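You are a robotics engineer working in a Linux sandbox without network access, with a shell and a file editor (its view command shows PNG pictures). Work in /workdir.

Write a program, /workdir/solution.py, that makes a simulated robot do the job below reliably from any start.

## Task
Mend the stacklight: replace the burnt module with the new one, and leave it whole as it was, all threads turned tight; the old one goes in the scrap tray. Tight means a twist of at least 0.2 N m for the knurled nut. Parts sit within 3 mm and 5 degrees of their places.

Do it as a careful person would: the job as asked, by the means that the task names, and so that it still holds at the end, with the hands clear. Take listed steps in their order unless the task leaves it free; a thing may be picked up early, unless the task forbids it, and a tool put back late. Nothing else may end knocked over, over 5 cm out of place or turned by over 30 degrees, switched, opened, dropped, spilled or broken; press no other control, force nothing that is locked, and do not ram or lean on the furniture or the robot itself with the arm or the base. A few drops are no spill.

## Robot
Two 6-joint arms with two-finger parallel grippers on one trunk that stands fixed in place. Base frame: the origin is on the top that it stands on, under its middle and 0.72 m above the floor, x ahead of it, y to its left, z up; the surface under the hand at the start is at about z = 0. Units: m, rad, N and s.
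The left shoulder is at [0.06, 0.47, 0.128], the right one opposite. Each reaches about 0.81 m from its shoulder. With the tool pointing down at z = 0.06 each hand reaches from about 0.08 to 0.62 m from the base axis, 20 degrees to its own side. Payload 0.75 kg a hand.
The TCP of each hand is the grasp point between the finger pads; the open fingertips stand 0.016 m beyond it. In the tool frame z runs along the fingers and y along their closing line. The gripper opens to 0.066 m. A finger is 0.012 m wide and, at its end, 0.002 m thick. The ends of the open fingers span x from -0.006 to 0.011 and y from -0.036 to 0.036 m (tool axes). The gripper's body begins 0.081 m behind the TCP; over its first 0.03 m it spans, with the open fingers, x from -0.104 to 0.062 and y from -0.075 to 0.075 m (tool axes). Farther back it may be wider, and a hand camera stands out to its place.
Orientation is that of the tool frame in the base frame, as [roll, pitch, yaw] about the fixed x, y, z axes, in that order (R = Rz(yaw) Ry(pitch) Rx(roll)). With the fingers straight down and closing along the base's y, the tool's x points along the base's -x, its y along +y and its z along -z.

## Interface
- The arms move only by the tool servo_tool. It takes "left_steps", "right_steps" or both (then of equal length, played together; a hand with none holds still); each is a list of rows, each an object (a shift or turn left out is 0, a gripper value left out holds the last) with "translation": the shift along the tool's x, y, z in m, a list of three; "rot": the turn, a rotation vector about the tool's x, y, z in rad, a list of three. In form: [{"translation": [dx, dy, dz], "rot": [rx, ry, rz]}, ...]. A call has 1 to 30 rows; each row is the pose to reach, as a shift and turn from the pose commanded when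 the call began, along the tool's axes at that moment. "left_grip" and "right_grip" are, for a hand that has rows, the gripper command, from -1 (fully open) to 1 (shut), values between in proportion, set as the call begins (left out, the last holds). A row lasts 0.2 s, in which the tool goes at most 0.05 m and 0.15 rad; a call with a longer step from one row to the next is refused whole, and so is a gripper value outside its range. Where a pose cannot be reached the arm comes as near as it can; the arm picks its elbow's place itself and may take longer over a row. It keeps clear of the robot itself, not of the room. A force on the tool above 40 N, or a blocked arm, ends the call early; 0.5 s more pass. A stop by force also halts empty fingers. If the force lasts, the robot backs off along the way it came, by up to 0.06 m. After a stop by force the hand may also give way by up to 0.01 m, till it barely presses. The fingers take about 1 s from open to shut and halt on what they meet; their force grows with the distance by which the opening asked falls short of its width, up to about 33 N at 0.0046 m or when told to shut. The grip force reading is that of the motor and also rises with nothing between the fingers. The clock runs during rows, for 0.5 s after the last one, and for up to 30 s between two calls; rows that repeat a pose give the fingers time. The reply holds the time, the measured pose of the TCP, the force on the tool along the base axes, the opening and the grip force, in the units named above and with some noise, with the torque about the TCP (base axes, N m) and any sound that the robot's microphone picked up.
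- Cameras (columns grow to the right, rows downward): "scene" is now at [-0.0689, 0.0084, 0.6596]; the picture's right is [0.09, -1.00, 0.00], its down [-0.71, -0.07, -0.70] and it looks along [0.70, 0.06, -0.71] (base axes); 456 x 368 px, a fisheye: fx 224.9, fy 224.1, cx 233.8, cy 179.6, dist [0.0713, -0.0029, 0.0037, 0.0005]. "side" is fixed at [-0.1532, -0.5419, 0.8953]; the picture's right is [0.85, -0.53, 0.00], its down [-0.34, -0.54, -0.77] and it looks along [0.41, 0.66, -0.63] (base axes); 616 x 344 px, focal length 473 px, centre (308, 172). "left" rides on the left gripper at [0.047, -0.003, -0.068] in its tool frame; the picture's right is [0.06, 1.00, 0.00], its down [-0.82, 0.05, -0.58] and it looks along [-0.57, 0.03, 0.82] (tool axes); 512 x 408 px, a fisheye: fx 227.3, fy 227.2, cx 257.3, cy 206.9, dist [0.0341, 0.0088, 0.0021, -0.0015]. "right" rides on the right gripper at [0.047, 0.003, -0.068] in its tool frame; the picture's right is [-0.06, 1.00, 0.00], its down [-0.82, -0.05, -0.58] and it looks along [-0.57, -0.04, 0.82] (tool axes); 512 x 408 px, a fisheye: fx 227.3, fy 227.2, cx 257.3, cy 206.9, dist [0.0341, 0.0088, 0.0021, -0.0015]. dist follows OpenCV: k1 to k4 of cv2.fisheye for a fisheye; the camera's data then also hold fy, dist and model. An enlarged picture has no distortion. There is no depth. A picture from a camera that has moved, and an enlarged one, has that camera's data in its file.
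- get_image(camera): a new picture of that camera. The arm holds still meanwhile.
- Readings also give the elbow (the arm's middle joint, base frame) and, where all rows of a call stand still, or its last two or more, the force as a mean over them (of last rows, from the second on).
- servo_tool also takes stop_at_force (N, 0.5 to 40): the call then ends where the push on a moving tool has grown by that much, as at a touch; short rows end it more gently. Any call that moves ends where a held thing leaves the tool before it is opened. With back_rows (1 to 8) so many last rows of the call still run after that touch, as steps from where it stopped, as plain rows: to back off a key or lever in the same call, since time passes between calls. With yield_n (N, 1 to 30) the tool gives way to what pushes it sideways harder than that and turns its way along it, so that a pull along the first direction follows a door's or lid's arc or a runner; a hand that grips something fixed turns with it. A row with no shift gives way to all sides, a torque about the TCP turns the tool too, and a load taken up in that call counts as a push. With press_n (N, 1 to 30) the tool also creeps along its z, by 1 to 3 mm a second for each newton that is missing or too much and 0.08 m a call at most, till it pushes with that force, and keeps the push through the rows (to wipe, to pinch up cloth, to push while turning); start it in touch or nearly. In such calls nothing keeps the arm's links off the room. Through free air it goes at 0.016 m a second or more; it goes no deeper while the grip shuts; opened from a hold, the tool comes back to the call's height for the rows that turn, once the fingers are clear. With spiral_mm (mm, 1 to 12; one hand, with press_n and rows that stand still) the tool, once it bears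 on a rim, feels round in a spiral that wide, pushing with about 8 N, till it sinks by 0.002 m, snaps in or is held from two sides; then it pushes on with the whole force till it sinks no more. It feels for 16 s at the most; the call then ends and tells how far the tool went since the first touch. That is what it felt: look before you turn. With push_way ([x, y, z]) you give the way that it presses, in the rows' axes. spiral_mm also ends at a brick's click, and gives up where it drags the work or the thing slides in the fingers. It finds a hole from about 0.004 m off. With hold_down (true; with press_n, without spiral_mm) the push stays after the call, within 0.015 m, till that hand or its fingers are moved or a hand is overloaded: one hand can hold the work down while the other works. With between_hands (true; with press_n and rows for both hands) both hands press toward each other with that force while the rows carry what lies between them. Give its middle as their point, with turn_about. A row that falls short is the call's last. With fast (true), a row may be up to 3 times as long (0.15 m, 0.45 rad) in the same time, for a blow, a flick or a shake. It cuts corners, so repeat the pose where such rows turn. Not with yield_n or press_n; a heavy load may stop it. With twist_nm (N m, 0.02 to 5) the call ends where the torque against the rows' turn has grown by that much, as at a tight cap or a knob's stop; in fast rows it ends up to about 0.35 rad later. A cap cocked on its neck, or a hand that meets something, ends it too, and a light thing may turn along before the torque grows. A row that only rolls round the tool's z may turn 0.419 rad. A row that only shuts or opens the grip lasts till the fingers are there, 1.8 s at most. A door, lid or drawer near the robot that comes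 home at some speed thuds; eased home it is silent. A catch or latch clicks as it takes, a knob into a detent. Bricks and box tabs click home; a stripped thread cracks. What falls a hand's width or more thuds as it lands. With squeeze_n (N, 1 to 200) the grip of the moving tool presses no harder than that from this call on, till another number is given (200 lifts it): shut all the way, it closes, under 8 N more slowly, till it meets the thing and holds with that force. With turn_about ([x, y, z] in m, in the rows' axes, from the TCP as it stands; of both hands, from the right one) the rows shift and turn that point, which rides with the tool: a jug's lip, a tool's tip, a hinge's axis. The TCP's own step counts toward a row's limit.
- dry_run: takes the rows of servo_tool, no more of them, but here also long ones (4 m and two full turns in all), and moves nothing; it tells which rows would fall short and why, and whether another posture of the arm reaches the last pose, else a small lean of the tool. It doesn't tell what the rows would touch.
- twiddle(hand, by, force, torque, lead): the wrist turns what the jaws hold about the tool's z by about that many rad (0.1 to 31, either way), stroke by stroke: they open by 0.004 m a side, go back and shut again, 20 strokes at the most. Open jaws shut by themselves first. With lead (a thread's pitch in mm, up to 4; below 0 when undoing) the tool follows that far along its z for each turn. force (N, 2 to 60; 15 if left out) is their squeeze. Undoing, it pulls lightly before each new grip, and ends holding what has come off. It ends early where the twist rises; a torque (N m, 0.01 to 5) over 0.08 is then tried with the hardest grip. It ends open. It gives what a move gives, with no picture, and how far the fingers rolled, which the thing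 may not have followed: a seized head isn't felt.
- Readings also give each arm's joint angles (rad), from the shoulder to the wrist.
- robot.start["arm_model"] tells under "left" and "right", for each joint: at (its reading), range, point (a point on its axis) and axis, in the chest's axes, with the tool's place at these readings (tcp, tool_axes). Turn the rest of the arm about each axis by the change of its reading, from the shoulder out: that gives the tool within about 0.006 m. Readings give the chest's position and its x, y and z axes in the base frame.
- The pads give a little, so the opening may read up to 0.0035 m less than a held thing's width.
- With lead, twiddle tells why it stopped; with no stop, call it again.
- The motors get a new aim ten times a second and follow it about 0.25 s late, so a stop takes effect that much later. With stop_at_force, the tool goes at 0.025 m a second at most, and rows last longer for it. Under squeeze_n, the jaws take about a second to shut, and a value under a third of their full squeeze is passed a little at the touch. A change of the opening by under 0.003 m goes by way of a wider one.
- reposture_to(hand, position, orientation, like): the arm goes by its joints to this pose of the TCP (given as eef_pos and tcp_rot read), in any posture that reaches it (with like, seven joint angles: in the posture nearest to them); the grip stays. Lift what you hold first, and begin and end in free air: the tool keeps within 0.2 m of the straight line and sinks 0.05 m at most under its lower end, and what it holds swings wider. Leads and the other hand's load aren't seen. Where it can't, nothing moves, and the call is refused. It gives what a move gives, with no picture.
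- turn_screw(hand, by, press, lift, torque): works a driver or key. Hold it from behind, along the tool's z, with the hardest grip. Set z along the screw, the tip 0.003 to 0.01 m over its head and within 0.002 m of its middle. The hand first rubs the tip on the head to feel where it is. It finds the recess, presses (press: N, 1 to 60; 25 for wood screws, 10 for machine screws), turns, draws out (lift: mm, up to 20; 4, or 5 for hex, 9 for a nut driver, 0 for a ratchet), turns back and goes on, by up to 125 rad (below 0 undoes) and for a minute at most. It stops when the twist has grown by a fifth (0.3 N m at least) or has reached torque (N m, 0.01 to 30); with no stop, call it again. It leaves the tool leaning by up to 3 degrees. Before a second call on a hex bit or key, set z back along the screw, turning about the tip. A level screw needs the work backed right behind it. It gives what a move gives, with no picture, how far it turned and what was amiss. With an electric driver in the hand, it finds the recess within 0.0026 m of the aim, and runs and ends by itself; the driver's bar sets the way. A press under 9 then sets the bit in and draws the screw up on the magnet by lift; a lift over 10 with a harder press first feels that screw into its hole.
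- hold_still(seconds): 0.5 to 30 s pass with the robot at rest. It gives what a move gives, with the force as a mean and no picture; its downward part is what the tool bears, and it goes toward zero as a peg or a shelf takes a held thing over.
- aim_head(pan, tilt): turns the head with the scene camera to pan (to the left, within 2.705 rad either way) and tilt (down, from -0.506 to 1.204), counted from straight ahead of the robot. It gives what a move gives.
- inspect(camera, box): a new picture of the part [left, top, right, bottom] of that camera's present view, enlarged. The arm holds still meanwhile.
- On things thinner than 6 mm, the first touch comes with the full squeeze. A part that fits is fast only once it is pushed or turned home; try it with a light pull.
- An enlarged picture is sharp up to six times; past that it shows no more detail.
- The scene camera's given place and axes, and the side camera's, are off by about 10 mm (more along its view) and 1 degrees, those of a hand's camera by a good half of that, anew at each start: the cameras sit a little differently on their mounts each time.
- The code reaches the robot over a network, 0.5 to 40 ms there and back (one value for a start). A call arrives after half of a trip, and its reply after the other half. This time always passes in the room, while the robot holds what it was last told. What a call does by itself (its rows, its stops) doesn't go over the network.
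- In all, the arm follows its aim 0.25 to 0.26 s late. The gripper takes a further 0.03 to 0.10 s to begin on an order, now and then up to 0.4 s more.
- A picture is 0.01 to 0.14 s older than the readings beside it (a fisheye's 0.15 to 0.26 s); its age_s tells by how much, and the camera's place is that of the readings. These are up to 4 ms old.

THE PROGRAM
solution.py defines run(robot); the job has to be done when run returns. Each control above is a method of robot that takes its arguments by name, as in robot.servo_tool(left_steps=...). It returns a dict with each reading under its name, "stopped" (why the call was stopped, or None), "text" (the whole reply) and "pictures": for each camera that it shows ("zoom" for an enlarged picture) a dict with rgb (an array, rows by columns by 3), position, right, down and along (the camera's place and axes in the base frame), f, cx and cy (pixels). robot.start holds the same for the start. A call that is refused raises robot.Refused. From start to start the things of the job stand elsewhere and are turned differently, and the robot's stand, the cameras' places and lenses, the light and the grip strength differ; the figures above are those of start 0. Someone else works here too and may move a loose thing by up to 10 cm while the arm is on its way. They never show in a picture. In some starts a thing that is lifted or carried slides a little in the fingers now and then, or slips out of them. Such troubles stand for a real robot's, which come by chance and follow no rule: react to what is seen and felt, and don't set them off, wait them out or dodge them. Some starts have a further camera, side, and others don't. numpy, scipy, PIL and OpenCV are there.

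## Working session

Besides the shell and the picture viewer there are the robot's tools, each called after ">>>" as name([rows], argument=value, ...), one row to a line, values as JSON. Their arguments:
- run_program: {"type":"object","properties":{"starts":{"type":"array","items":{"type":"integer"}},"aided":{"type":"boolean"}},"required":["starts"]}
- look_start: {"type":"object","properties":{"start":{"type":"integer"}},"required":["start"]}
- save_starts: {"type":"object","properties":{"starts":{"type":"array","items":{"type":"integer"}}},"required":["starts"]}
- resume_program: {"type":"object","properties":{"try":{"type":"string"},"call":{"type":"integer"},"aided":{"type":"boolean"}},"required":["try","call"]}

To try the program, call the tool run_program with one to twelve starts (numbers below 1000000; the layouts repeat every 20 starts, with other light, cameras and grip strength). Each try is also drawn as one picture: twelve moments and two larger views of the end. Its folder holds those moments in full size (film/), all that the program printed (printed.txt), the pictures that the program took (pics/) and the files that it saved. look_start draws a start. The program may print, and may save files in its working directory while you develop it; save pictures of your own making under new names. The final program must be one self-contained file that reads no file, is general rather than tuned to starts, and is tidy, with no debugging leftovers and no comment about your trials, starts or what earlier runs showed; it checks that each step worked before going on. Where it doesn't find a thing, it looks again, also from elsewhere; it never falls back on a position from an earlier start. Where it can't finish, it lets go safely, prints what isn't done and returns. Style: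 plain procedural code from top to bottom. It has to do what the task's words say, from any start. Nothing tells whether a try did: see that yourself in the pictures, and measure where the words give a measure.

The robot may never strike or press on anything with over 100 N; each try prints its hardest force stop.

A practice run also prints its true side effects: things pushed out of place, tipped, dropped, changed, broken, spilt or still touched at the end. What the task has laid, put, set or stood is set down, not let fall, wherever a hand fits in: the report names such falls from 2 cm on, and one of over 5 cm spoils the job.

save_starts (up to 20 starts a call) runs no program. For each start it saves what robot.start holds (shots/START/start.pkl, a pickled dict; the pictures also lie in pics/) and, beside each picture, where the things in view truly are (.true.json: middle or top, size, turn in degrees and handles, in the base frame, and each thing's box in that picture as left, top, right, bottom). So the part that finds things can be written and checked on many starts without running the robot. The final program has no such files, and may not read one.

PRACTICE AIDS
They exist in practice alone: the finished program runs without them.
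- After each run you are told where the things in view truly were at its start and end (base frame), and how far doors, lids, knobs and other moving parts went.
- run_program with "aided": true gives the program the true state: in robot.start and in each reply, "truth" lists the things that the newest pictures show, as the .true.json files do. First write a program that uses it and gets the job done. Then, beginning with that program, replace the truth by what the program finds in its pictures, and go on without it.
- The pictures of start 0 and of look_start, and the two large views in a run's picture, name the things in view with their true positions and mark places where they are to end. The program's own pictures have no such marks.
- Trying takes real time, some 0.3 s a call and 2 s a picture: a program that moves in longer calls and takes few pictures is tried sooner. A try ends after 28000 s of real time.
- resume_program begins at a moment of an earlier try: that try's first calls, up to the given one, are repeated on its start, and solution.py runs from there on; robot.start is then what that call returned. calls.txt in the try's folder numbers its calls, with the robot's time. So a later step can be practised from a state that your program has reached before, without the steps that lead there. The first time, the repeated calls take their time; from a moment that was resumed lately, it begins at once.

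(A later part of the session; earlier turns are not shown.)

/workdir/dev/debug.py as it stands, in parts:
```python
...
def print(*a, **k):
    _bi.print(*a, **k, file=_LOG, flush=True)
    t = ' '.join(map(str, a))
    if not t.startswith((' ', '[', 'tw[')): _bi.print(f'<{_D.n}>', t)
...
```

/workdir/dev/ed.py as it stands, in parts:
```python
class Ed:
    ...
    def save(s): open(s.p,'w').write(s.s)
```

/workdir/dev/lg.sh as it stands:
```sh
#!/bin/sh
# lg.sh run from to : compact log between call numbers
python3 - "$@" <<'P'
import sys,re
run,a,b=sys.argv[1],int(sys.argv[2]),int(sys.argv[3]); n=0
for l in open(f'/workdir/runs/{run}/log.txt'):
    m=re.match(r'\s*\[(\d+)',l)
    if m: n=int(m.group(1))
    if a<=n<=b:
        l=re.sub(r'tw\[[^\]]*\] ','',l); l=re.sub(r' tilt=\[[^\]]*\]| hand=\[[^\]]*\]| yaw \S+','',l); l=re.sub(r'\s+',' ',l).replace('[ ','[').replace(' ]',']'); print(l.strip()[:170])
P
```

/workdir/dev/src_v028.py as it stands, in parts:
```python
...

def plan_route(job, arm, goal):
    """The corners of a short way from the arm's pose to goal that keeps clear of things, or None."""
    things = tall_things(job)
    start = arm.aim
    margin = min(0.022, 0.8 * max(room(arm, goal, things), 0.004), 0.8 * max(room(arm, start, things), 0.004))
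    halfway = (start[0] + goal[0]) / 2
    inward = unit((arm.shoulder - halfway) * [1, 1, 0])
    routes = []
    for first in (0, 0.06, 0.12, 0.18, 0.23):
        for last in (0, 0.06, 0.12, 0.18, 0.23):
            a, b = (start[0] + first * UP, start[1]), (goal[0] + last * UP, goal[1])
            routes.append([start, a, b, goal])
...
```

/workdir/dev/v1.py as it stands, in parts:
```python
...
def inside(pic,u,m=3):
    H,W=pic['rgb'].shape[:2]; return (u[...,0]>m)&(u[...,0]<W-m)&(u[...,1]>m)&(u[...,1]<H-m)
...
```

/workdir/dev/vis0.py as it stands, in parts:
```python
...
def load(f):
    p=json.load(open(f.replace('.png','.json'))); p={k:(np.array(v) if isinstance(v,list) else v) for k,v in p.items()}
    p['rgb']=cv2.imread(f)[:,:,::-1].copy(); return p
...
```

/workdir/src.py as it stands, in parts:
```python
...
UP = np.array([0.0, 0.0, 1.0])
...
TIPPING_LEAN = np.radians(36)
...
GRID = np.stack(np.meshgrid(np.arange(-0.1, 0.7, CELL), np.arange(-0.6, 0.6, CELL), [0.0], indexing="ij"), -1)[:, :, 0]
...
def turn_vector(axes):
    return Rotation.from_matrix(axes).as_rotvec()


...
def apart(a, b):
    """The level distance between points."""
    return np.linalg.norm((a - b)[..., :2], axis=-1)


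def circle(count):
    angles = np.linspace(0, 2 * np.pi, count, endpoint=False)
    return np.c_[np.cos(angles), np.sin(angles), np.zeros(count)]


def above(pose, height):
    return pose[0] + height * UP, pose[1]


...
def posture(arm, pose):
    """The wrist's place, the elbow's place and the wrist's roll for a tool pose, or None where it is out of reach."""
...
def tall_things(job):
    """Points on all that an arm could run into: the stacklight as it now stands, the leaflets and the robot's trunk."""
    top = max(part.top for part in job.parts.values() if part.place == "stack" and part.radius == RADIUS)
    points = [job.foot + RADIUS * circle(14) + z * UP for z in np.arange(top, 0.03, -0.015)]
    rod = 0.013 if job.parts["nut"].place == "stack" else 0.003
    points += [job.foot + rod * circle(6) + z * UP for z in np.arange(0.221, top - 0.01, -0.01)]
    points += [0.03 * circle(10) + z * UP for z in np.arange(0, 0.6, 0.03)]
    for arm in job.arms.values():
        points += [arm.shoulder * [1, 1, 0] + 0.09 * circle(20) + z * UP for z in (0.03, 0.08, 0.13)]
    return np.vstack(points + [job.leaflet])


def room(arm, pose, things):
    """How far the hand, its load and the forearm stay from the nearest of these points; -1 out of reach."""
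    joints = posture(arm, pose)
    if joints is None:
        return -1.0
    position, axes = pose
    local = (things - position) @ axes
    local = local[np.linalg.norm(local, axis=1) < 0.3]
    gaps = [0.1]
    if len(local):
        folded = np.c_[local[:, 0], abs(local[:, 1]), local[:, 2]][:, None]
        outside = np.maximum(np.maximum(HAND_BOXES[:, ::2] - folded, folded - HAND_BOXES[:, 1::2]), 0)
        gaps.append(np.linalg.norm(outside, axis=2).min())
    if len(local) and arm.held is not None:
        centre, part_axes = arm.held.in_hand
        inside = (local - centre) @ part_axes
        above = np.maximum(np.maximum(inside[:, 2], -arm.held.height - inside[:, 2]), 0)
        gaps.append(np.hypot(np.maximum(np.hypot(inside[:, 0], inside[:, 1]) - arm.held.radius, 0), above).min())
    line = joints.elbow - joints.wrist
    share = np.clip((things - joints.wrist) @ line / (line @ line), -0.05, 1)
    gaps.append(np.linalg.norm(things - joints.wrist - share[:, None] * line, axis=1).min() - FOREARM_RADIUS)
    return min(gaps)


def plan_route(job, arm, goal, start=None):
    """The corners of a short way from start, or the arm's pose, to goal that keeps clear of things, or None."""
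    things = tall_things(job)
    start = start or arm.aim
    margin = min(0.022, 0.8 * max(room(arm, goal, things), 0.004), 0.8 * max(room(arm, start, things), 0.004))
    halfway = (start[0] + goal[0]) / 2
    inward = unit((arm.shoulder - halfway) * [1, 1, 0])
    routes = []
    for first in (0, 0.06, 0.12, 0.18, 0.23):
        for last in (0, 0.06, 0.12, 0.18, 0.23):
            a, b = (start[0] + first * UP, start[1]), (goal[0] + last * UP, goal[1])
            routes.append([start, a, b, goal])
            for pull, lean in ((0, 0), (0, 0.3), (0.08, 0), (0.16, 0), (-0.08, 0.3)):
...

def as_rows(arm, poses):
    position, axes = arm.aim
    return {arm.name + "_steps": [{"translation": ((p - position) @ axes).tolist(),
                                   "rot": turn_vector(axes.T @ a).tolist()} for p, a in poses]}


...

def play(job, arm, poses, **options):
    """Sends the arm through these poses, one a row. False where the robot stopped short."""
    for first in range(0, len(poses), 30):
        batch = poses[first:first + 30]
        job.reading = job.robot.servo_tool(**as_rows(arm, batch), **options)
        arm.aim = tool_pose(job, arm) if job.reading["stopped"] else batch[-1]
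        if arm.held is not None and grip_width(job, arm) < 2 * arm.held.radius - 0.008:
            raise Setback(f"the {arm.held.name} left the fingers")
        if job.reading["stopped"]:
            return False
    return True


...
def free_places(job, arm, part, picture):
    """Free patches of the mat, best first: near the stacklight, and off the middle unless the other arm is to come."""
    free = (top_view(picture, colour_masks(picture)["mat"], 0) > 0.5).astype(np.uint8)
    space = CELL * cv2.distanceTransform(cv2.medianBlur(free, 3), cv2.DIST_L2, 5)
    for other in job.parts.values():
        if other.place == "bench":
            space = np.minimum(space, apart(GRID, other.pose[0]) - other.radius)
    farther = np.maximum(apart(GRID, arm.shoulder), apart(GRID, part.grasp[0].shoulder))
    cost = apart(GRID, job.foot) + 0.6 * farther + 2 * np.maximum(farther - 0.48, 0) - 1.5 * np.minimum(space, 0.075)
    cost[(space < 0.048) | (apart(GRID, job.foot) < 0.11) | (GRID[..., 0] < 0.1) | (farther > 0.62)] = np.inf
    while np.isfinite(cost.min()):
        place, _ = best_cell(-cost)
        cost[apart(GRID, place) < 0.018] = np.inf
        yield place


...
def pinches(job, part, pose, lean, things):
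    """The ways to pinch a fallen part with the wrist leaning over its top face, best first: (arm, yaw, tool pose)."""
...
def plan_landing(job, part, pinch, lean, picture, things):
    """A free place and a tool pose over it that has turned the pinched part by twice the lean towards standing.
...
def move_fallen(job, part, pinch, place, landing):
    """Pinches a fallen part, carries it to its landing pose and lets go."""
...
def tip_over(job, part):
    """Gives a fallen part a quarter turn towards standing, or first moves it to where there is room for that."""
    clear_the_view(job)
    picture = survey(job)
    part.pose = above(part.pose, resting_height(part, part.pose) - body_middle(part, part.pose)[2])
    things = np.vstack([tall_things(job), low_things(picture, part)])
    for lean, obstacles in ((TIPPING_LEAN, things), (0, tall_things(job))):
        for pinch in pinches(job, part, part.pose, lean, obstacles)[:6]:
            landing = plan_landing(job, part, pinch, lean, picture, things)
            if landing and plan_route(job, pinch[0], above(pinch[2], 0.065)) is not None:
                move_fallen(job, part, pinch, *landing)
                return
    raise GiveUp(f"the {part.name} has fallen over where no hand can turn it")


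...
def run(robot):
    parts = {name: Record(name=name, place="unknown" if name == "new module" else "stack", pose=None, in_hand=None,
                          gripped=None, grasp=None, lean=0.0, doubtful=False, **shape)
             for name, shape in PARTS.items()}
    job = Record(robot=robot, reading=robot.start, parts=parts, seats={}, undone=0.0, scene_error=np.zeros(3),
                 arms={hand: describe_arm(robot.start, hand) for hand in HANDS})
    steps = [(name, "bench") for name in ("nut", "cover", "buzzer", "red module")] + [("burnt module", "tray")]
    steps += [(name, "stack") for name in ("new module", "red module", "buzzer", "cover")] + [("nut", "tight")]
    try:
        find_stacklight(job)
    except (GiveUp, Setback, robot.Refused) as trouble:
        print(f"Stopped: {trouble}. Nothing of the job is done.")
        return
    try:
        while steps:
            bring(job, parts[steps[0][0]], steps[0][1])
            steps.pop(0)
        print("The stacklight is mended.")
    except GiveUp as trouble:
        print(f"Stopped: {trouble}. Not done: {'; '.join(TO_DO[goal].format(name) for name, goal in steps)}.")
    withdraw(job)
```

```bash
cd /workdir && cat dev/sweep.py && cat dev/topple.py && cat dev/debug.py && cat mk.sh && cat dev/load.py && python3 - <<'E'
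import pickle,numpy as np,sys
sys.path.insert(0,'.')
d,arms=pickle.load(open('runs/033_start8/sweep.pkl','rb'))
print(len(d))
from collections import Counter
import re
c=Counter(re.sub(r'[-\d.]+','#',x[4])[:200] for x in d)
for k,v in c.most_common(): print(v,k)
E
```

```text
def run(robot):
    import pickle
    parts = {name: Record(name=name, place="stack", **shape) for name, shape in PARTS.items()}
    job = Record(robot=robot, reading=robot.start, parts=parts, arms={hand: describe_arm(robot.start, hand) for hand in HANDS}, foot=np.array([2.,0,0]), leaflet=np.array([[2.,0,0]]))
    for arm in job.arms.values():
        glide(job, arm, [(arm.home[0] * [1, 1, 0] + arm.aim[0][2] * UP, arm.home[1]), arm.home]); arm.outboard=0.3
    rng=np.random.default_rng(0); arm=job.arms['left']; out=[]; things=tall_things(job)
    while len(out)<400:
        p=np.array([rng.uniform(0.03,0.36),rng.uniform(-0.05,0.55),0.016]); A=facing(rng.uniform(-np.pi,np.pi),rng.choice([0,TIPPING_LEAN,TIPPING_LEAN]))@turn(rng.choice([0,np.pi])*UP)
        gap=min(room(arm,above((p,A),z),things) for z in (0,0.04,0.08))
        if gap<0.002 or (gap>0.07 and rng.random()<0.7): continue
        route=plan_route(job,arm,above((p,A),0.065))
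        if route is None: continue
        out.append((p,A,gap,len(route),robot.dry_run(**as_rows(arm,route+[(p,A)]))['text']))
    pickle.dump((out,job.arms),open('sweep.pkl','wb'))

def topple(job, part):
    arm, axes = find_on_bench(job, part); clear_the_view(job); picture = survey(job)
    things = np.vstack([tall_things(job), low_things(picture, part)])
    m = body_middle(part, part.pose); k = part.bodies[0][1]
    flip = part.pose[1] @ turn([np.pi, 0, 0]); real = part.pose
    fake = (m + k / 2 * flip[:, 2], flip)
    if not is_standing(real): m[2] = part.radius; fake = (m + k / 2 * flip[:, 2], flip)
    part.pose = fake
    for pinch in pinches(job, part, fake, TIPPING_LEAN, things):
        landing = plan_landing(job, part, pinch, TIPPING_LEAN, picture, things)
        if landing: break
    else:
        print('cannot topple'); part.place = 'unknown'; part.pose = (m, np.eye(3)); return
    arm, _, grip = pinch
    travel(job, arm, above(grip, 0.065)); calibrate_camera(job, arm)
    pose = look_at(job, arm, part, [real], (0.016, 0.008), 0.08)
    grip = (grip[0] + (body_middle(part, pose) - m) * [1, 1, 0], grip[1])
    close_in(job, arm, above(grip, 0.04)); lower(job, arm, np.zeros(3), grip[0], UP, 0.004); take_hold(job, arm, part)
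    shift(job, arm, 0.08 * UP); travel(job, arm, above(landing[1], 0.06)); put_down(job, arm)
    part.place, part.pose = 'unknown', (landing[0] + part.height * UP, np.eye(3))
    print('toppled', part.name)
_bring0 = bring
def bring(job, part, goal):
    if part.name == 'nut' and goal == 'bench':
        _bring0(job, part, goal)
        topple(job, part)
        if int(_rs * 1e4) % 2 == 0: topple(job, part)
        _bring0(job, part, goal)
        new = job.parts['new module']
        pick_up(job, new); new.doubtful = True; _bring0(job, new, 'bench')
        topple(job, new); _bring0(job, new, 'bench')
        _bring0(job, part, 'tight')
        raise GiveUp('test over')
_run1 = run
def run(robot):
    global _rs
    _rs = robot.start['left_eef_pos'][0]; _run1(robot)


# ================= development wrapper (not part of the final program)
import pickle as _pk, time as _time, traceback as _tb
np.set_printoptions(precision=4, suppress=True, linewidth=200)
_D = Record(job=None, fits=[], n=0, truth={}, moves=[], last=None, all=[])
import builtins as _bi
_LOG = open('log.txt', 'w')
def print(*a, **k):
    _bi.print(*a, **k, file=_LOG, flush=True)
    t = ' '.join(map(str, a))
    if not t.startswith((' ', '[', 'tw[')): _bi.print(f'<{_D.n}>', t)
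_NAMES = {'nut': 'knurled nut', 'cover': 'stacklight cover', 'buzzer': 'buzzer module'}
def _t():
    return round(_D.job.reading['t'], 1) if _D.job else 0
class _Rob:
    def __init__(s, r): s.r = r; s.start = r.start; s.Refused = r.Refused
    def __getattr__(s, n):
        f = getattr(s.r, n)
        def g(**k):
            _D.n += 1
            r = f(**k)
            for t in r.get('truth', []) or []:
                _D.truth[t['name']] = t
            if n == 'servo_tool':
                h = 'left' if 'left_steps' in k else 'right'
                extra = [l for l in r['text'].split('\n') if l and not l.startswith(('left_', 'right_', 'chest', 'head', 't:', 'stop', 'left joints', 'right joints'))]
                if r['stopped'] or extra: print(f'   [{_D.n}] t={r["t"]} STOP', r['stopped'], extra)
                _D.moves.append((_D.n, r['t'], h, len(k[h + '_steps']), k[h + '_steps'][-1], k.get(h + '_grip'), r[h + '_eef_pos'], r[h + '_tcp_rot'], r[h + '_force'], r[h + '_torque'], r[h + '_grip_width'], r[h + '_joint angles'], r[h + '_grasp_force']))
            return r
        return g
_fit0 = fit_outline
def fit_outline(picture, outline, *a):
    out = _fit0(picture, outline, *a)
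    (c, R), q = out
    _D.last = (picture, c, R, q, pixels(picture, c + outline((picture.position - c) @ R)[0] @ R.T))
    _D.all.append(_D.last)
    return out
def _keep(tag, extra):
    picture, c, R, q, uv = _D.last
    d = {k: v for k, v in vars(picture).items() if k not in ('tones', 'rgb')}
    _D.fits.append(dict(n=_D.n, tag=tag, png=cv2.imencode('.png', picture.rgb)[1], pic=d, c=c, R=R, q=q, uv=uv, **extra))
_look0 = look_at
def look_at(job, arm, part, guesses, span, tilt, **k):
    _D.all = []
    r = _look0(job, arm, part, guesses, span, tilt, **k); guess = guesses[0]; more_rings = ()
    _D.last = next((x for x in _D.all if r and x[1] is r[0]), _D.all[0])
    if len(_D.all) > 1: print('   attitudes', [round(x[3], 2) for x in _D.all], 'axis', _D.last[2][:, 2].round(2))
    picture, c, R, q, uv = _D.last
    t = _D.truth.get(_NAMES.get(part.name, part.name)); s = ''
    if t and 'centre' in t:
        s = f"true {t['centre']} yaw {t['yaw']} tilt {t['tilt']} err {((c - t['centre'] - R[:, 2] * part.height / 2) * 1e3).round(1)}"
    p, A = picture.tool
    print(f'   [{_D.n}] look {part.name} q={q:.2f}{'' if r else ' REJECT'} d={((c - guess[0]) * 1e3).round(1)} tilt={np.degrees(R[:2, 2]).round(1)} hand={((c - p) @ A * 1e3).round(1)} {s}')
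    _keep(part.name, dict(guess=guess, span=span, tilt=tilt, more=more_rings, truth=t, held=arm.held is not None))
    return r
_up0 = measure_upright
def measure_upright(job, arm):
    r = _up0(job, arm); print('   upright', r is not None and np.degrees(r[:2, 2]).round(2), round(_D.last[3], 2)); _keep('flange', {}); return r
_cal0 = calibrate_camera
def calibrate_camera(job, arm):
    _cal0(job, arm); print('   camera', arm.name, (arm.camera_error * 1e3).round(1), round(_D.last[3], 2)); _keep('fingers', {})
_lower0 = lower
def lower(job, arm, point, goal, axis, *a, **k):
    n = _D.n; f0 = upthrust(job, arm); r = _lower0(job, arm, point, goal, axis, *a, **k); p, A = tool_pose(job, arm)
    print(f'   [{n + 1}-{_D.n}] lower f0={f0} lead={r * 1e3:.1f} off={((p + A @ point - goal) * 1e3).round(1)} F={job.reading[arm.name + "_force"]}')
    return r
def _wrap(name):
    f = globals()[name]
    def g(job, *a, **k):
        _D.job = job
        print(f'[{_D.n}] t={_t()} {name}', *[x.name for x in a if hasattr(x, 'name')], *[x for x in a if isinstance(x, str)])
        r = f(job, *a, **k)
        if name in ('choose_worker',): print('   ->', r[0].name, np.degrees(r[1:]))
        if name in ('stroke_span', 'nut_comes_off'): print('   ->', r)
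        if name == 'find_stacklight': print('   -> scene_error', job.scene_error, 'nut', job.nut_home)
        return r
    globals()[name] = g
for _n in ('find_stacklight', 'choose_worker', 'unscrew', 'stroke_span', 'nut_comes_off', 'take_off', 'park', 'scrap', 'pick_up', 'thread_on', 'screw_tight', 'regain_footing', 'feel_down', 'tip_over', 'move_fallen', 'put_down'):
    if _n in globals(): _wrap(_n)
_tw0 = wrist_twist
def wrist_twist(job):
    r = _tw0(job); print(f'tw[{job.reading[job.worker.name + "_joint angles"][6]:.2f}:{r:.2f}]', end=' '); return r
_run0 = run
def run(robot):
    try:
        _run0(_Rob(robot))
    except Exception:
        print(_tb.format_exc()[-1500:])
    finally:
        if _D.job: _D.job.robot = None; _D.job.reading = dict(_D.job.reading); _pk.dump(_D.job, open('job.pkl', 'wb'))
        _pk.dump((_D.fits, _D.moves), open('dbg.pkl', 'wb'))
        print('END t', _t(), 'calls', _D.n)
#!/bin/sh
cd /workdir; cat src.py dev/debug.py > solution.py; python3 -c "import solution"
import sys; sys.path.insert(0,'/workdir')
import json,glob,pickle,os,cv2,numpy as np
import src
from src import Record
def pic(path):
    d=json.load(open(path[:-4]+'.json')); d['rgb']=cv2.imread(path)[...,::-1].copy(); return src.as_picture(d)
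def fitpic(f):
    rgb=cv2.imdecode(f['png'],1); p=Record(**f['pic']); p.rgb=rgb; p.tones=cv2.GaussianBlur(16*np.sqrt(rgb.astype(np.float32)),(0,0),1.0); return p
def fits(run): return pickle.load(open(run+'/dbg.pkl','rb'))[0]
400
350 every row is in reach
40 left hand would fall short: row #, # (row #: joint # at its end (# is at the shoulder); short by # m and # rad; another posture of the arm reaches the last pose)
4 left hand would fall short: row # (row #: the arm would meet the robot's body; short by # m and # rad; no clear posture reaches the last pose from here; it does with the tool turned by [#, #, #] rad a
2 left hand would fall short: row #, # (row #: the arm would meet the robot's body; short by # m and # rad; no clear posture reaches the last pose from here; it does with the tool turned by [#, #, #] ra
1 left hand would fall short: row #, # (row #: the arm would meet the robot's body; short by # m and # rad; no clear posture reaches the last pose from here)
1 left hand would fall short: row # (row #: the arm would meet the robot's body; short by # m and # rad; another posture of the arm reaches the last pose)
1 left hand would fall short: row #, #, # (row #: joint # at its end (# is at the shoulder); short by # m and # rad; another posture of the arm reaches the last pose)
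1 left hand would fall short: row #, # (row #: the arm would meet the robot's body; short by # m and # rad; another posture of the arm reaches the last pose)
```

```bash
cd /workdir && python3 - <<'E'
import pickle,numpy as np,sys
sys.path.insert(0,'.')
import src
from src import *
np.set_printoptions(precision=3,suppress=True,linewidth=200)
d,arms=pickle.load(open('runs/033_start8/sweep.pkl','rb'))
arm=arms['left']
print(arm.shoulder,arm.roll_limit,arm.bend_limit)
for p,A,gap,n,t in d:
    if 'short' in t:
        j=posture(arm,(p,A))
        print(p,'z',A[:,2],'dist %.3f wrist %.3f'%(apart(p,arm.shoulder),apart(j.wrist,arm.shoulder)),'gap %.3f roll %.2f'%(gap,j.roll),n,t[27:130])
print()
ok=sorted([(gap,p,A) for p,A,gap,n,t in d if 'short' not in t],key=lambda x:x[0])[:25]
for gap,p,A in ok:
    j=posture(arm,(p,A));print(p,'z',A[:,2],'dist %.3f wrist %.3f'%(apart(p,arm.shoulder),apart(j.wrist,arm.shoulder)),'gap %.3f roll %.2f'%(gap,j.roll))
import pickle
s=pickle.load(open('shots/8/start.pkl','rb'))
print(s['arm_model']['left'])
E
```

```text
[0.06  0.47  0.128] 2.80433 2.15911
[0.164 0.496 0.016] z [-0.566 -0.157 -0.809] dist 0.107 wrist 0.225 gap 0.008 roll 0.01 1  row 1, 2 (row 1: the arm would meet the robot's body; short by 0.027 m and 0.07 rad; no clear posture 
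[0.156 0.208 0.016] z [ 0.586 -0.041 -0.809] dist 0.279 wrist 0.255 gap 0.080 roll -0.87 2  row 2, 3 (row 2: joint 6 at its end (1 is at the shoulder); short by 0.073 m and 1.361 rad; another po
[0.127 0.202 0.016] z [ 0.  0. -1.] dist 0.276 wrist 0.276 gap 0.072 roll -2.05 2  row 2, 3 (row 2: joint 6 at its end (1 is at the shoulder); short by 0.059 m and 1.03 rad; another pos
[0.09  0.232 0.016] z [ 0.  0. -1.] dist 0.240 wrist 0.240 gap 0.062 roll -1.74 2  row 2, 3 (row 2: joint 6 at its end (1 is at the shoulder); short by 0.068 m and 1.274 rad; another po
[0.309 0.109 0.016] z [-0.549  0.21  -0.809] dist 0.438 wrist 0.539 gap 0.100 roll -2.69 2  row 2, 3 (row 2: joint 6 at its end (1 is at the shoulder); short by 0.036 m and 0.559 rad; another po
[0.047 0.111 0.016] z [ 0.4   -0.431 -0.809] dist 0.359 wrist 0.288 gap 0.024 roll -1.16 2  row 2, 3 (row 2: joint 6 at its end (1 is at the shoulder); short by 0.073 m and 0.96 rad; another pos
[0.061 0.065 0.016] z [-0.585  0.062 -0.809] dist 0.405 wrist 0.433 gap 0.011 roll 0.89 1  row 2 (row 2: the arm would meet the robot's body; short by 0.039 m and 0.0 rad; another posture of th
[0.286 0.132 0.016] z [ 0.  0. -1.] dist 0.406 wrist 0.406 gap 0.100 roll -2.70 2  row 2, 3 (row 2: joint 6 at its end (1 is at the shoulder); short by 0.032 m and 0.471 rad; another po
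[0.081 0.128 0.016] z [-0.585  0.06  -0.809] dist 0.343 wrist 0.380 gap 0.037 roll -2.38 2  row 2, 3 (row 2: joint 6 at its end (1 is at the shoulder); short by 0.066 m and 1.065 rad; another po
[0.258 0.005 0.016] z [ 0.587 -0.034 -0.809] dist 0.506 wrist 0.465 gap 0.044 roll -1.36 2  row 2, 3 (row 2: joint 6 at its end (1 is at the shoulder); short by 0.094 m and 1.344 rad; another po
[0.062 0.118 0.016] z [ 0.  0. -1.] dist 0.352 wrist 0.352 gap 0.004 roll -2.54 2  row 2, 3 (row 2: joint 6 at its end (1 is at the shoulder); short by 0.047 m and 0.611 rad; another po
[0.143 0.289 0.016] z [-0.401 -0.43  -0.809] dist 0.199 wrist 0.189 gap 0.010 roll -2.43 2  row 3 (row 3: the arm would meet the robot's body; short by 0.013 m and 0.0 rad; no clear posture reac
[0.057 0.241 0.016] z [ 0.554 -0.197 -0.809] dist 0.229 wrist 0.221 gap 0.042 roll -0.75 2  row 2, 3 (row 2: joint 6 at its end (1 is at the shoulder); short by 0.082 m and 1.379 rad; another po
[0.126 0.242 0.016] z [ 0.  0. -1.] dist 0.237 wrist 0.237 gap 0.037 roll -2.05 2  row 2, 3 (row 2: joint 6 at its end (1 is at the shoulder); short by 0.054 m and 1.012 rad; another po
[0.103 0.135 0.016] z [-0.454  0.373 -0.809] dist 0.338 wrist 0.431 gap 0.056 roll -2.70 2  row 2, 3 (row 2: joint 6 at its end (1 is at the shoulder); short by 0.043 m and 0.611 rad; another po
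[ 0.173 -0.011  0.016] z [-0.575  0.122 -0.809] dist 0.494 wrist 0.554 gap 0.100 roll -2.27 2  row 2, 3 (row 2: joint 6 at its end (1 is at the shoulder); short by 0.075 m and 1.03 rad; another pos
[ 0.253 -0.039  0.016] z [ 0.539 -0.235 -0.809] dist 0.544 wrist 0.470 gap 0.035 roll -1.65 2  row 2, 3 (row 2: joint 6 at its end (1 is at the shoulder); short by 0.08 m and 0.995 rad; another pos
[0.06  0.168 0.016] z [ 0.  0. -1.] dist 0.302 wrist 0.302 gap 0.059 roll -2.15 2  row 2, 3 (row 2: joint 6 at its end (1 is at the shoulder); short by 0.064 m and 0.96 rad; another pos
[0.169 0.048 0.016] z [-0.488  0.328 -0.809] dist 0.436 wrist 0.529 gap 0.067 roll -2.61 2  row 2, 3 (row 2: joint 6 at its end (1 is at the shoulder); short by 0.049 m and 0.646 rad; another po
[0.249 0.447 0.016] z [ 0.134 -0.572 -0.809] dist 0.190 wrist 0.186 gap 0.004 roll -2.46 1  row 2 (row 2: the arm would meet the robot's body; short by 0.021 m and 0.0 rad; no clear posture reac
[0.317 0.001 0.016] z [ 0.  0. -1.] dist 0.535 wrist 0.535 gap 0.100 roll -2.66 2  row 2, 3 (row 2: joint 6 at its end (1 is at the shoulder); short by 0.043 m and 0.541 rad; another po
[0.191 0.455 0.016] z [-0.495 -0.317 -0.809] dist 0.132 wrist 0.235 gap 0.003 roll 0.22 1  row 1, 2 (row 1: the arm would meet the robot's body; short by 0.015 m and 0.052 rad; no clear posture
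[0.277 0.035 0.016] z [ 0.  0. -1.] dist 0.486 wrist 0.486 gap 0.100 roll -2.48 2  row 2, 3 (row 2: joint 6 at its end (1 is at the shoulder); short by 0.05 m and 0.681 rad; another pos
[0.151 0.28  0.016] z [ 0.  0. -1.] dist 0.211 wrist 0.211 gap 0.009 roll -2.08 2  row 2, 3 (row 2: joint 6 at its end (1 is at the shoulder); short by 0.048 m and 0.995 rad; another po
[0.198 0.283 0.016] z [ 0.  0. -1.] dist 0.232 wrist 0.232 gap 0.004 roll -2.50 2  row 2, 3 (row 2: joint 6 at its end (1 is at the shoulder); short by 0.032 m and 0.628 rad; another po
[0.066 0.21  0.016] z [-0.571  0.139 -0.809] dist 0.260 wrist 0.311 gap 0.090 roll -2.55 2  row 2, 3 (row 2: joint 6 at its end (1 is at the shoulder); short by 0.054 m and 0.925 rad; another po
[0.171 0.087 0.016] z [ 0.  0. -1.] dist 0.399 wrist 0.399 gap 0.069 roll -2.66 2  row 2, 3 (row 2: joint 6 at its end (1 is at the shoulder); short by 0.038 m and 0.506 rad; another po
[0.08  0.093 0.016] z [ 0.486 -0.33  -0.809] dist 0.377 wrist 0.320 gap 0.008 roll -1.15 2  row 2, 3 (row 2: joint 6 at its end (1 is at the shoulder); short by 0.081 m and 1.117 rad; another po
[0.251 0.024 0.016] z [ 0.  0. -1.] dist 0.486 wrist 0.486 gap 0.100 roll -2.00 2  row 2, 3 (row 2: joint 6 at its end (1 is at the shoulder); short by 0.076 m and 1.152 rad; another po
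[0.141 0.108 0.016] z [-0.555  0.193 -0.809] dist 0.371 wrist 0.444 gap 0.066 roll -2.53 2  row 2, 3 (row 2: joint 6 at its end (1 is at the shoulder); short by 0.054 m and 0.838 rad; another po
[0.138 0.198 0.016] z [ 0.572 -0.137 -0.809] dist 0.282 wrist 0.247 gap 0.071 roll -0.91 2  row 2, 3 (row 2: joint 6 at its end (1 is at the shoulder); short by 0.07 m and 1.257 rad; another pos
[0.103 0.097 0.016] z [ 0.  0. -1.] dist 0.376 wrist 0.376 gap 0.026 roll -2.50 2  row 2, 3 (row 2: joint 6 at its end (1 is at the shoulder); short by 0.049 m and 0.646 rad; another po
[0.256 0.254 0.016] z [ 0.56  -0.179 -0.809] dist 0.292 wrist 0.199 gap 0.008 roll -1.09 2  row 2, 3 (row 2: joint 6 at its end (1 is at the shoulder); short by 0.036 m and 0.681 rad; another po
[0.2   0.082 0.016] z [ 0.  0. -1.] dist 0.413 wrist 0.413 gap 0.065 roll -2.50 2  row 2, 3 (row 2: joint 6 at its end (1 is at the shoulder); short by 0.046 m and 0.646 rad; another po
[0.14  0.157 0.016] z [ 0.  0. -1.] dist 0.323 wrist 0.323 gap 0.064 roll -2.00 2  row 2, 3 (row 2: joint 6 at its end (1 is at the shoulder); short by 0.064 m and 1.1 rad; another post
[0.153 0.112 0.016] z [ 0.  0. -1.] dist 0.370 wrist 0.370 gap 0.069 roll -2.50 2  row 2, 3 (row 2: joint 6 at its end (1 is at the shoulder); short by 0.046 m and 0.646 rad; another po
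[0.169 0.32  0.016] z [ 0.554  0.197 -0.809] dist 0.185 wrist 0.189 gap 0.003 roll -0.65 1  row 2 (row 2: the arm would meet the robot's body; short by 0.009 m and 0.0 rad; no clear posture reac
[0.195 0.057 0.016] z [-0.521  0.272 -0.809] dist 0.435 wrist 0.525 gap 0.098 roll -2.58 2  row 2, 3 (row 2: joint 6 at its end (1 is at the shoulder); short by 0.05 m and 0.698 rad; another pos
[ 0.16  -0.008  0.016] z [ 0.  0. -1.] dist 0.489 wrist 0.489 gap 0.013 roll -2.15 2  row 2, 3 (row 2: joint 6 at its end (1 is at the shoulder); short by 0.075 m and 0.995 rad; another po
[0.037 0.252 0.016] z [ 0.505 -0.301 -0.809] dist 0.219 wrist 0.201 gap 0.025 roll -0.76 3  row 2, 3, 4 (row 2: joint 6 at its end (1 is at the shoulder); short by 0.072 m and 1.239 rad; another
[0.04  0.179 0.016] z [-0.55   0.208 -0.809] dist 0.292 wrist 0.344 gap 0.067 roll -2.51 2  row 2, 3 (row 2: joint 6 at its end (1 is at the shoulder); short by 0.06 m and 0.942 rad; another pos
[0.148 0.532 0.016] z [-0.44  -0.39  -0.809] dist 0.108 wrist 0.225 gap 0.007 roll 0.03 1  row 1, 2 (row 1: the arm would meet the robot's body; short by 0.03 m and 0.087 rad; no clear posture 
[0.181 0.447 0.016] z [-0.586 -0.05  -0.809] dist 0.124 wrist 0.239 gap 0.015 roll 0.08 1  row 1, 2 (row 1: the arm would meet the robot's body; short by 0.013 m and 0.035 rad; another posture 
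[0.178 0.066 0.016] z [-0.532  0.249 -0.809] dist 0.421 wrist 0.506 gap 0.084 roll -2.56 2  row 2, 3 (row 2: joint 6 at its end (1 is at the shoulder); short by 0.052 m and 0.75 rad; another pos
[0.06  0.271 0.016] z [ 0.55  -0.208 -0.809] dist 0.199 wrist 0.192 gap 0.011 roll 2.44 3  row 4 (row 4: the arm would meet the robot's body; short by 0.021 m and 0.0 rad; no clear posture reac
[0.177 0.24  0.016] z [-0.587  0.024 -0.809] dist 0.258 wrist 0.332 gap 0.088 roll -2.65 2  row 2, 3 (row 2: joint 6 at its end (1 is at the shoulder); short by 0.039 m and 0.785 rad; another po
[0.26  0.013 0.016] z [ 0.  0. -1.] dist 0.499 wrist 0.499 gap 0.092 roll -2.54 2  row 2, 3 (row 2: joint 6 at its end (1 is at the shoulder); short by 0.049 m and 0.646 rad; another po
[0.095 0.202 0.016] z [ 0.561 -0.176 -0.809] dist 0.270 wrist 0.245 gap 0.070 roll -0.86 2  row 2, 3 (row 2: joint 6 at its end (1 is at the shoulder); short by 0.078 m and 1.326 rad; another po
[0.268 0.049 0.016] z [-0.523  0.267 -0.809] dist 0.469 wrist 0.568 gap 0.100 roll -2.62 2  row 2, 3 (row 2: joint 6 at its end (1 is at the shoulder); short by 0.045 m and 0.628 rad; another po
[ 0.348 -0.008  0.016] z [ 0.518 -0.277 -0.809] dist 0.558 wrist 0.461 gap 0.100 roll -1.93 2  row 2, 3 (row 2: joint 6 at its end (1 is at the shoulder); short by 0.055 m and 0.698 rad; another po

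[0.282 0.468 0.016] z [ 0.35  -0.472 -0.809] dist 0.222 wrist 0.178 gap 0.002 roll -2.29
[ 0.192 -0.032  0.016] z [ 0.488 -0.328 -0.809] dist 0.519 wrist 0.438 gap 0.003 roll 1.50
[0.337 0.501 0.016] z [ 0.505 -0.301 -0.809] dist 0.278 wrist 0.198 gap 0.003 roll 1.03
[0.147 0.007 0.016] z [ 0.  0. -1.] dist 0.471 wrist 0.471 gap 0.004 roll -1.45
[0.045 0.147 0.016] z [ 0.  0. -1.] dist 0.323 wrist 0.323 gap 0.004 roll -1.13
[0.207 0.074 0.016] z [ 0.58   0.093 -0.809] dist 0.423 wrist 0.416 gap 0.004 roll -1.06
[0.248 0.522 0.016] z [ 0.  0. -1.] dist 0.196 wrist 0.196 gap 0.004 roll 0.96
[0.251 0.336 0.016] z [ 0.  0. -1.] dist 0.234 wrist 0.234 gap 0.005 roll 2.49
[ 0.117 -0.015  0.016] z [-0.284 -0.515 -0.809] dist 0.488 wrist 0.398 gap 0.005 roll -1.52
[0.126 0.092 0.016] z [ 0.036  0.587 -0.809] dist 0.384 wrist 0.499 gap 0.006 roll -0.16
[0.071 0.226 0.016] z [-0.385 -0.444 -0.809] dist 0.244 wrist 0.178 gap 0.006 roll -2.20
[0.068 0.208 0.016] z [ 0.207  0.55  -0.809] dist 0.262 wrist 0.373 gap 0.006 roll -0.19
[0.067 0.181 0.016] z [-0.276 -0.519 -0.809] dist 0.289 wrist 0.195 gap 0.006 roll 1.09
[0.22  0.475 0.016] z [-0.337  0.482 -0.809] dist 0.160 wrist 0.245 gap 0.006 roll -0.34
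[0.049 0.123 0.016] z [ 0.587  0.031 -0.809] dist 0.347 wrist 0.376 gap 0.006 roll -0.80
[0.095 0.277 0.016] z [ 0.  0. -1.] dist 0.196 wrist 0.196 gap 0.006 roll 0.90
[0.125 0.311 0.016] z [ 0.  0. -1.] dist 0.172 wrist 0.172 gap 0.007 roll -0.35
[0.316 0.459 0.016] z [ 0.517  0.279 -0.809] dist 0.257 wrist 0.167 gap 0.007 roll 2.10
[0.228 0.009 0.016] z [ 0.557  0.187 -0.809] dist 0.491 wrist 0.502 gap 0.007 roll -1.11
[0.24  0.432 0.016] z [-0.046 -0.586 -0.809] dist 0.184 wrist 0.205 gap 0.008 roll -2.54
[0.265 0.506 0.016] z [ 0.  0. -1.] dist 0.208 wrist 0.208 gap 0.009 roll 2.06
[0.101 0.231 0.016] z [ 0.496 -0.316 -0.809] dist 0.242 wrist 0.185 gap 0.009 roll 2.23
[0.11  0.075 0.016] z [-0.125  0.574 -0.809] dist 0.398 wrist 0.515 gap 0.009 roll 0.06
[0.144 0.176 0.016] z [ 0.266  0.524 -0.809] dist 0.306 wrist 0.400 gap 0.010 roll -0.40
[0.248 0.442 0.016] z [ 0.  0. -1.] dist 0.190 wrist 0.190 gap 0.010 roll 0.53
{'at': [0.61662, -0.33109, 0.0, 1.41267, -0.00175, 2.07083, 0.61523], 'range': [[-3.05433, 3.05433], [-1.81514, 1.22173], [0.0, 0.0], [0.03491, 3.10669], [-3.05433, 3.05433], [-1.8326, 2.19911], [-3.05433, 3.05433]], 'point': [[0.06, 0.47, -0.048], [0.06, 0.47, 0.0], [0.06, 0.47, 0.0], [0.0264, 0.4938, 0.3031], [0.1704, 0.3917, 0.3971], [0.2424, 0.3407, 0.4441], [0.2416, 0.3415, 0.3393]], 'axis': [[0.0, 0.0, -1.0], [0.5783, 0.8158, 0.0], [0.0, 0.0, 0.0], [0.5783, 0.8158, 0.0], [-0.7201, 0.5104, -0.4699], [0.5776, 0.8163, 0.0016], [0.0079, -0.0075, 0.9999]], 'slides': [False, False, False, False, False, False, False], 'tcp': [0.2409, 0.3422, 0.2443], 'tool_axes': [[-1.0, -0.0002, 0.0071], [-0.0002, 1.0, 0.0075], [-0.0071, 0.0075, -0.9999]]}
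```

```bash
cd /workdir && cat dev/ed.py && python3 - <<'E'
import json,glob,numpy as np
for s in range(20):
    t=json.load(open(glob.glob(f'shots/{s}/pics/*scene*.true.json')[0]))
    things=t if isinstance(t,list) else t.get('things',t)
    out=[]
    for x in things:
        if any(k in x['name'] for k in ('tray','new module','knurled')):
            c=np.array(x.get('centre',x.get('top',x.get('middle'))))
            out.append('%s (%.2f,%.2f) d=%.2f'%(x['name'][:8],c[0],c[1],min(np.hypot(c[0]-.06,c[1]-y) for y in(.47,-.47))))
    print(s,out)
E
grep -h "look \(nut\|cover\|buzzer\|red module\)" runs/031*/log.txt | grep -o "look [a-z]* .*true \[[^]]*\]" | sed 's/q=.*true//' | awk -F'[][,]' '$4<0.03{printf "%s %.2f %.2f d=%.2f\n",$1,$2,$3,sqrt(($2-.06)^2+($3-.47)^2)}' | uniq
```

```text
class Ed:
    def __init__(s,p='/workdir/src.py'): s.p=p; s.s=open(p).read()
    def rep(s,a,b,new):
        i=s.s.index(a); j=s.s.index(b,i) if b else len(s.s); s.s=s.s[:i]+new+s.s[j:]
    def sub(s,a,new,n=1):
        assert s.s.count(a)==n,(s.s.count(a),a); s.s=s.s.replace(a,new)
    def save(s): open(s.p,'w').write(s.s)
0 ['new modu (0.15,0.07) d=0.41', 'knurled  (0.27,0.14) d=0.39', 'scrap tr (0.34,-0.01) d=0.53']
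1 ['new modu (0.30,0.30) d=0.30', 'knurled  (0.27,0.24) d=0.31', 'scrap tr (0.34,0.09) d=0.48', 'scrap tr (0.34,0.09) d=0.48']
2 ['new modu (0.32,0.10) d=0.46', 'knurled  (0.27,0.14) d=0.39', 'scrap tr (0.19,-0.01) d=0.48']
3 ['new modu (0.12,0.05) d=0.42', 'knurled  (0.27,0.14) d=0.39', 'scrap tr (0.27,-0.01) d=0.51']
4 ['new modu (0.21,0.10) d=0.40', 'knurled  (0.27,0.14) d=0.39', 'scrap tr (0.34,-0.01) d=0.53']
5 ['new modu (0.17,0.06) d=0.43', 'knurled  (0.27,0.24) d=0.31', 'scrap tr (0.32,0.12) d=0.43', 'scrap tr (0.32,0.12) d=0.43']
6 ['new modu (0.29,0.24) d=0.33', 'knurled  (0.27,0.14) d=0.39', 'scrap tr (0.34,-0.01) d=0.53']
7 ['new modu (0.17,0.17) d=0.32', 'knurled  (0.27,0.14) d=0.39', 'scrap tr (0.34,-0.01) d=0.53']
8 ['new modu (0.18,0.09) d=0.40', 'knurled  (0.32,0.24) d=0.34', 'scrap tr (0.39,0.09) d=0.51']
9 ['new modu (0.39,0.03) d=0.55', 'knurled  (0.32,-0.01) d=0.53', 'scrap tr (0.26,-0.13) d=0.39', 'scrap tr (0.26,-0.13) d=0.39']
10 ['new modu (0.27,0.20) d=0.34', 'knurled  (0.32,0.14) d=0.42', 'scrap tr (0.29,-0.01) d=0.52']
11 ['new modu (0.40,0.16) d=0.46', 'knurled  (0.27,0.14) d=0.39', 'scrap tr (0.34,-0.01) d=0.53']
12 ['new modu (0.17,0.11) d=0.38', 'knurled  (0.27,0.14) d=0.39', 'scrap tr (0.34,-0.01) d=0.53']
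13 ['new modu (0.27,0.07) d=0.45', 'knurled  (0.32,0.14) d=0.42', 'scrap tr (0.39,-0.01) d=0.56']
14 ['new modu (0.21,0.08) d=0.42', 'knurled  (0.27,0.14) d=0.39', 'scrap tr (0.34,-0.01) d=0.53']
15 ['new modu (0.20,0.20) d=0.31', 'knurled  (0.27,0.19) d=0.35', 'scrap tr (0.33,0.08) d=0.47', 'scrap tr (0.33,0.08) d=0.47']
16 ['new modu (0.23,-0.06) d=0.45', 'knurled  (0.32,0.14) d=0.42', 'scrap tr (0.39,-0.01) d=0.56']
17 ['new modu (0.16,0.09) d=0.39', 'knurled  (0.27,0.14) d=0.39', 'scrap tr (0.34,-0.01) d=0.53']
18 ['new modu (0.13,0.02) d=0.46', 'knurled  (0.27,0.14) d=0.39', 'scrap tr (0.34,-0.01) d=0.53']
19 ['new modu (0.18,-0.03) d=0.46', 'knurled  (0.27,0.19) d=0.35', 'scrap tr (0.34,0.04) d=0.52']
look red module   0.11 0.14 d=0.34
look buzzer   0.26 0.33 d=0.25
look cover   0.10 0.22 d=0.25
look nut   0.17 0.28 d=0.22
look red module   0.33 0.37 d=0.29
look buzzer   0.12 0.15 d=0.33
look cover   0.26 0.40 d=0.21
look nut   0.11 0.24 d=0.24
look red module   0.18 0.18 d=0.31
look buzzer   0.35 0.38 d=0.31
look cover   0.26 0.41 d=0.20
look nut   0.15 0.26 d=0.23
look red module   0.26 -0.26 d=0.76
look buzzer   0.17 -0.02 d=0.50
look cover   0.17 -0.25 d=0.73
look nut   0.13 -0.14 d=0.62
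look red module   0.20 0.34 d=0.19
look buzzer   0.10 0.19 d=0.28
look cover   0.27 0.31 d=0.27
look nut   0.16 0.28 d=0.22
look red module   0.32 0.33 d=0.30
look buzzer   0.10 0.18 d=0.29
look cover   0.25 0.37 d=0.21
look nut   0.11 0.26 d=0.22
look nut   0.10 0.27 d=0.21
look red module   0.24 0.38 d=0.20
look buzzer   0.14 0.20 d=0.28
look cover   0.31 0.31 d=0.30
look nut   0.21 0.28 d=0.24
look red module   0.32 0.33 d=0.30
look buzzer   0.12 0.14 d=0.34
look cover   0.11 0.24 d=0.23
look nut   0.26 0.37 d=0.22
```

```bash
cd /workdir && python3 - <<'E'
from dev.ed import Ed
e=Ed()
e.rep('def as_rows(arm, poses):','def play(job','')
e.sub('''    for first in range(0, len(poses), 30):
        batch = poses[first:first + 30]
        job.reading = job.robot.servo_tool(**as_rows(arm, batch), **options)
''','''    for first in range(0, len(poses), 30):
        batch, (position, axes) = poses[first:first + 30], arm.aim
        rows = [{"translation": ((p - position) @ axes).tolist(), "rot": turn_vector(axes.T @ a).tolist()}
                for p, a in batch]
        job.reading = job.robot.servo_tool(**{arm.name + "_steps": rows}, **options)
''')
e.sub('''def plan_route(job, arm, goal, start=None):
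    """The corners of a short way from start, or the arm's pose, to goal that keeps clear of things, or None."""
    things = tall_things(job)
    start = start or arm.aim
''','''def plan_route(job, arm, goal):
    """The corners of a short way from the arm's pose to goal that keeps clear of things, or None."""
    things, start = tall_things(job), arm.aim
''')
e.sub('''    points += [0.03 * circle(10) + z * UP for z in np.arange(0, 0.6, 0.03)]
''','''    points += [0.08 * circle(20)] + [0.03 * circle(10) + z * UP for z in np.arange(0, 0.6, 0.03)]
''')
e.sub('''arm.shoulder * [1, 1, 0] + 0.09 * circle(20) + z * UP for z in (0.03, 0.08, 0.13)]''','''arm.shoulder * [1, 1, 0] + 0.11 * circle(24) + z * UP for z in (0.03, 0.08, 0.13)]''')
e.sub('''the leaflets and the robot's trunk."""''','''the leaflets and the robot itself."""''')
e.sub('''    cost = apart(GRID, job.foot) + 0.6 * farther + 2 * np.maximum(farther - 0.48, 0) - 1.5 * np.minimum(space, 0.075)
''','''    awkward = abs(farther - np.clip(farther, 0.27, 0.48))
    cost = apart(GRID, job.foot) + 0.6 * farther + 2 * awkward - 1.5 * np.minimum(space, 0.075)
''')
e.sub('''near the stacklight, and off the middle unless the other arm is to come."""''','''near the stacklight and within easy reach of the arms that go there."""''')
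e.sub('''        above = np.maximum(np.maximum(inside[:, 2], -arm.held.height - inside[:, 2]), 0)
        gaps.append(np.hypot(np.maximum(np.hypot(inside[:, 0], inside[:, 1]) - arm.held.radius, 0), above).min())
''','''        endways = np.maximum(np.maximum(inside[:, 2], -arm.held.height - inside[:, 2]), 0)
        gaps.append(np.hypot(np.maximum(apart(inside, 0) - arm.held.radius, 0), endways).min())
''')
e.sub('''    """Gives a fallen part a quarter turn towards standing, or first moves it to where there is room for that."""
''','''    """Turns a fallen part towards standing. Moves it elsewhere where there is no room for that, or after a failure."""
''')
e.sub('''    for lean, obstacles in ((TIPPING_LEAN, things), (0, tall_things(job))):
        for pinch in pinches(job, part, part.pose, lean, obstacles)[:6]:
            landing = plan_landing(job, part, pinch, lean, picture, things)
            if landing and plan_route(job, pinch[0], above(pinch[2], 0.065)) is not None:
                move_fallen(job, part, pinch, *landing)
                return
''','''    ways = [(TIPPING_LEAN, things), (0, tall_things(job))]
    for lean, obstacles in ways[::-1] if part.failures % 2 else ways:
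        for pinch in pinches(job, part, part.pose, lean, obstacles)[:6]:
            landing = plan_landing(job, part, pinch, lean, picture, things)
            if landing and plan_route(job, pinch[0], above(pinch[2], 0.065)) is not None:
                part.failures += 1
                move_fallen(job, part, pinch, *landing)
                part.failures = 0
                return
''')
e.sub('''gripped=None, grasp=None, lean=0.0, doubtful=False, **shape)''','''gripped=None, grasp=None, lean=0.0, doubtful=False, failures=0, **shape)''')
e.save()
E
awk 'length>120{print FILENAME": "FNR": "length}' src.py; ./mk.sh; dev/lg.sh 031_start35 440 500 | cut -c1-220; sed -n 450,465p runs/031_start35/calls.txt | cut -c1-160
```

```text
src.py: 790: 121
[440] look cover q=0.91 d=[-1.6 -0.4 -3.1] true [0.265, 0.19, 0.194] tilt 0 err [-7.6 5.1 2.4]
[440] t=492.2 pick_up nut
camera left [1.5 -2.1 -10.7] 0.91
attitudes [0.99, 0.55] axis [0.07 -0.03 1.]
[444] look nut q=0.99 d=[2.6 -2.2 0.4] true [0.106, 0.259, 0.011] tilt 0 err [-9.2 9.1 0.4]
[447] look nut q=0.99 d=[3.7 -0.9 1.1] true [0.106, 0.259, 0.011] tilt 0 err [-5.3 8.2 1.5]
[448-453] lower f0=4.3 lead=0.0 off=[0.2 -0.6 -0.2] F=[1.1, -1.0, 5.6]
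Setback: the nut left the fingers.
[455] t=512.9 regain_footing nut
[457] t=515.1 pick_up nut
camera left [1.5 -2.1 -10.7] 0.99
attitudes [0.57, 0.42, 0.73, 0.66] axis [-0.99 0.13 -0.01]
[461] look nut q=0.73 d=[-5.3 4.5 -6.5] true [0.1, 0.266, 0.013] tilt 90 err [-8.4 10.1 2.6]
[461] t=518.5 tip_over nut
[463] t=548.1 move_fallen nut
camera left [1.5 -2.1 -10.7] 0.73
[467] look nut q=0.91 d=[11.8 10.5 -2.2] true [0.1, 0.266, 0.013] tilt 90 err [3.4 20.9 -2.4]
[470] look nut q=0.92 d=[3.9 -1.7 0.9] true [0.1, 0.266, 0.013] tilt 90 err [7.2 18.8 -1.3]
[474] t=566.1 STOP None ["left hand out of reach, approached as far as the arm can: row 1 (row 1: the arm would meet the robot's body; short by 0.005 m and 0.0 rad)"]
[475] t=566.9 STOP None ["left hand out of reach, approached as far as the arm can: row 1 (row 1: the arm would meet the robot's body; short by 0.004 m and 0.0 rad)"]
[476] t=567.6 STOP None ["left hand out of reach, approached as far as the arm can: row 1 (row 1: the arm would meet the robot's body; short by 0.004 m and 0.0 rad)"]
[473-476] lower f0=0.0 lead=14.5 off=[0.2 0.1 27.4] F=[-0.6, -0.4, 4.7]
Setback: the fingers met something on the way to the nut.
[476] t=567.6 regain_footing nut
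[478] t=570.0 pick_up nut
camera left [1.5 -2.1 -10.7] 0.92
attitudes [0.53, 0.42, 0.71, 0.72] axis [-0.99 0.13 0.07]
[482] look nut q=0.72 d=[-7.1 5.4 -6.1] true [0.1, 0.266, 0.013] tilt 90 err [-10.2 11. 2.2]
[482] t=577.0 tip_over nut
[484] t=604.7 move_fallen nut
camera left [1.5 -2.1 -10.7] 0.72
[488] look nut q=0.90 d=[12.2 10.6 -3.1] true [0.1, 0.266, 0.013] tilt 90 err [2. 21.9 -3.]
[491] look nut q=0.89 d=[5.2 -2.6 1.9] true [0.1, 0.266, 0.013] tilt 90 err [7.2 18.9 -0.8]
[495] t=622.4 STOP None ["left hand out of reach, approached as far as the arm can: row 1 (row 1: the arm would meet the robot's body; short by 0.004 m and 0.0 rad)"]
[496] t=623.1 STOP None ["left hand out of reach, approached as far as the arm can: row 1 (row 1: the arm would meet the robot's body; short by 0.004 m and 0.0 rad)"]
[497] t=623.8 STOP None ["left hand out of reach, approached as far as the arm can: row 1 (row 1: the arm would meet the robot's body; short by 0.004 m and 0.0 rad)"]
[494-497] lower f0=-4.0 lead=15.3 off=[-0.2 -0.1 27.] F=[-1.5, -1.1, 2.6]
Setback: the fingers met something on the way to the nut.
[497] t=623.8 regain_footing nut
[499] t=626.5 pick_up nut
camera left [1.5 -2.1 -10.7] 0.89
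attitudes [0.45, 0.41, 0.73, 0.73] axis [-0.99 0.12 0.06]
450 507.9 s servo_tool
451 508.6 s servo_tool
452 509.3 s servo_tool
453 510.0 s servo_tool
454 511.3 s servo_tool
455 512.9 s servo_tool
456 514.4 s servo_tool
457 515.1 s servo_tool
458 515.1 s inspect
459 517.4 s servo_tool
460 518.5 s hold_still
461 518.6 s inspect
462 548.1 s servo_tool
463 548.1 s inspect
464 555.3 s servo_tool
465 558.0 s servo_tool
```

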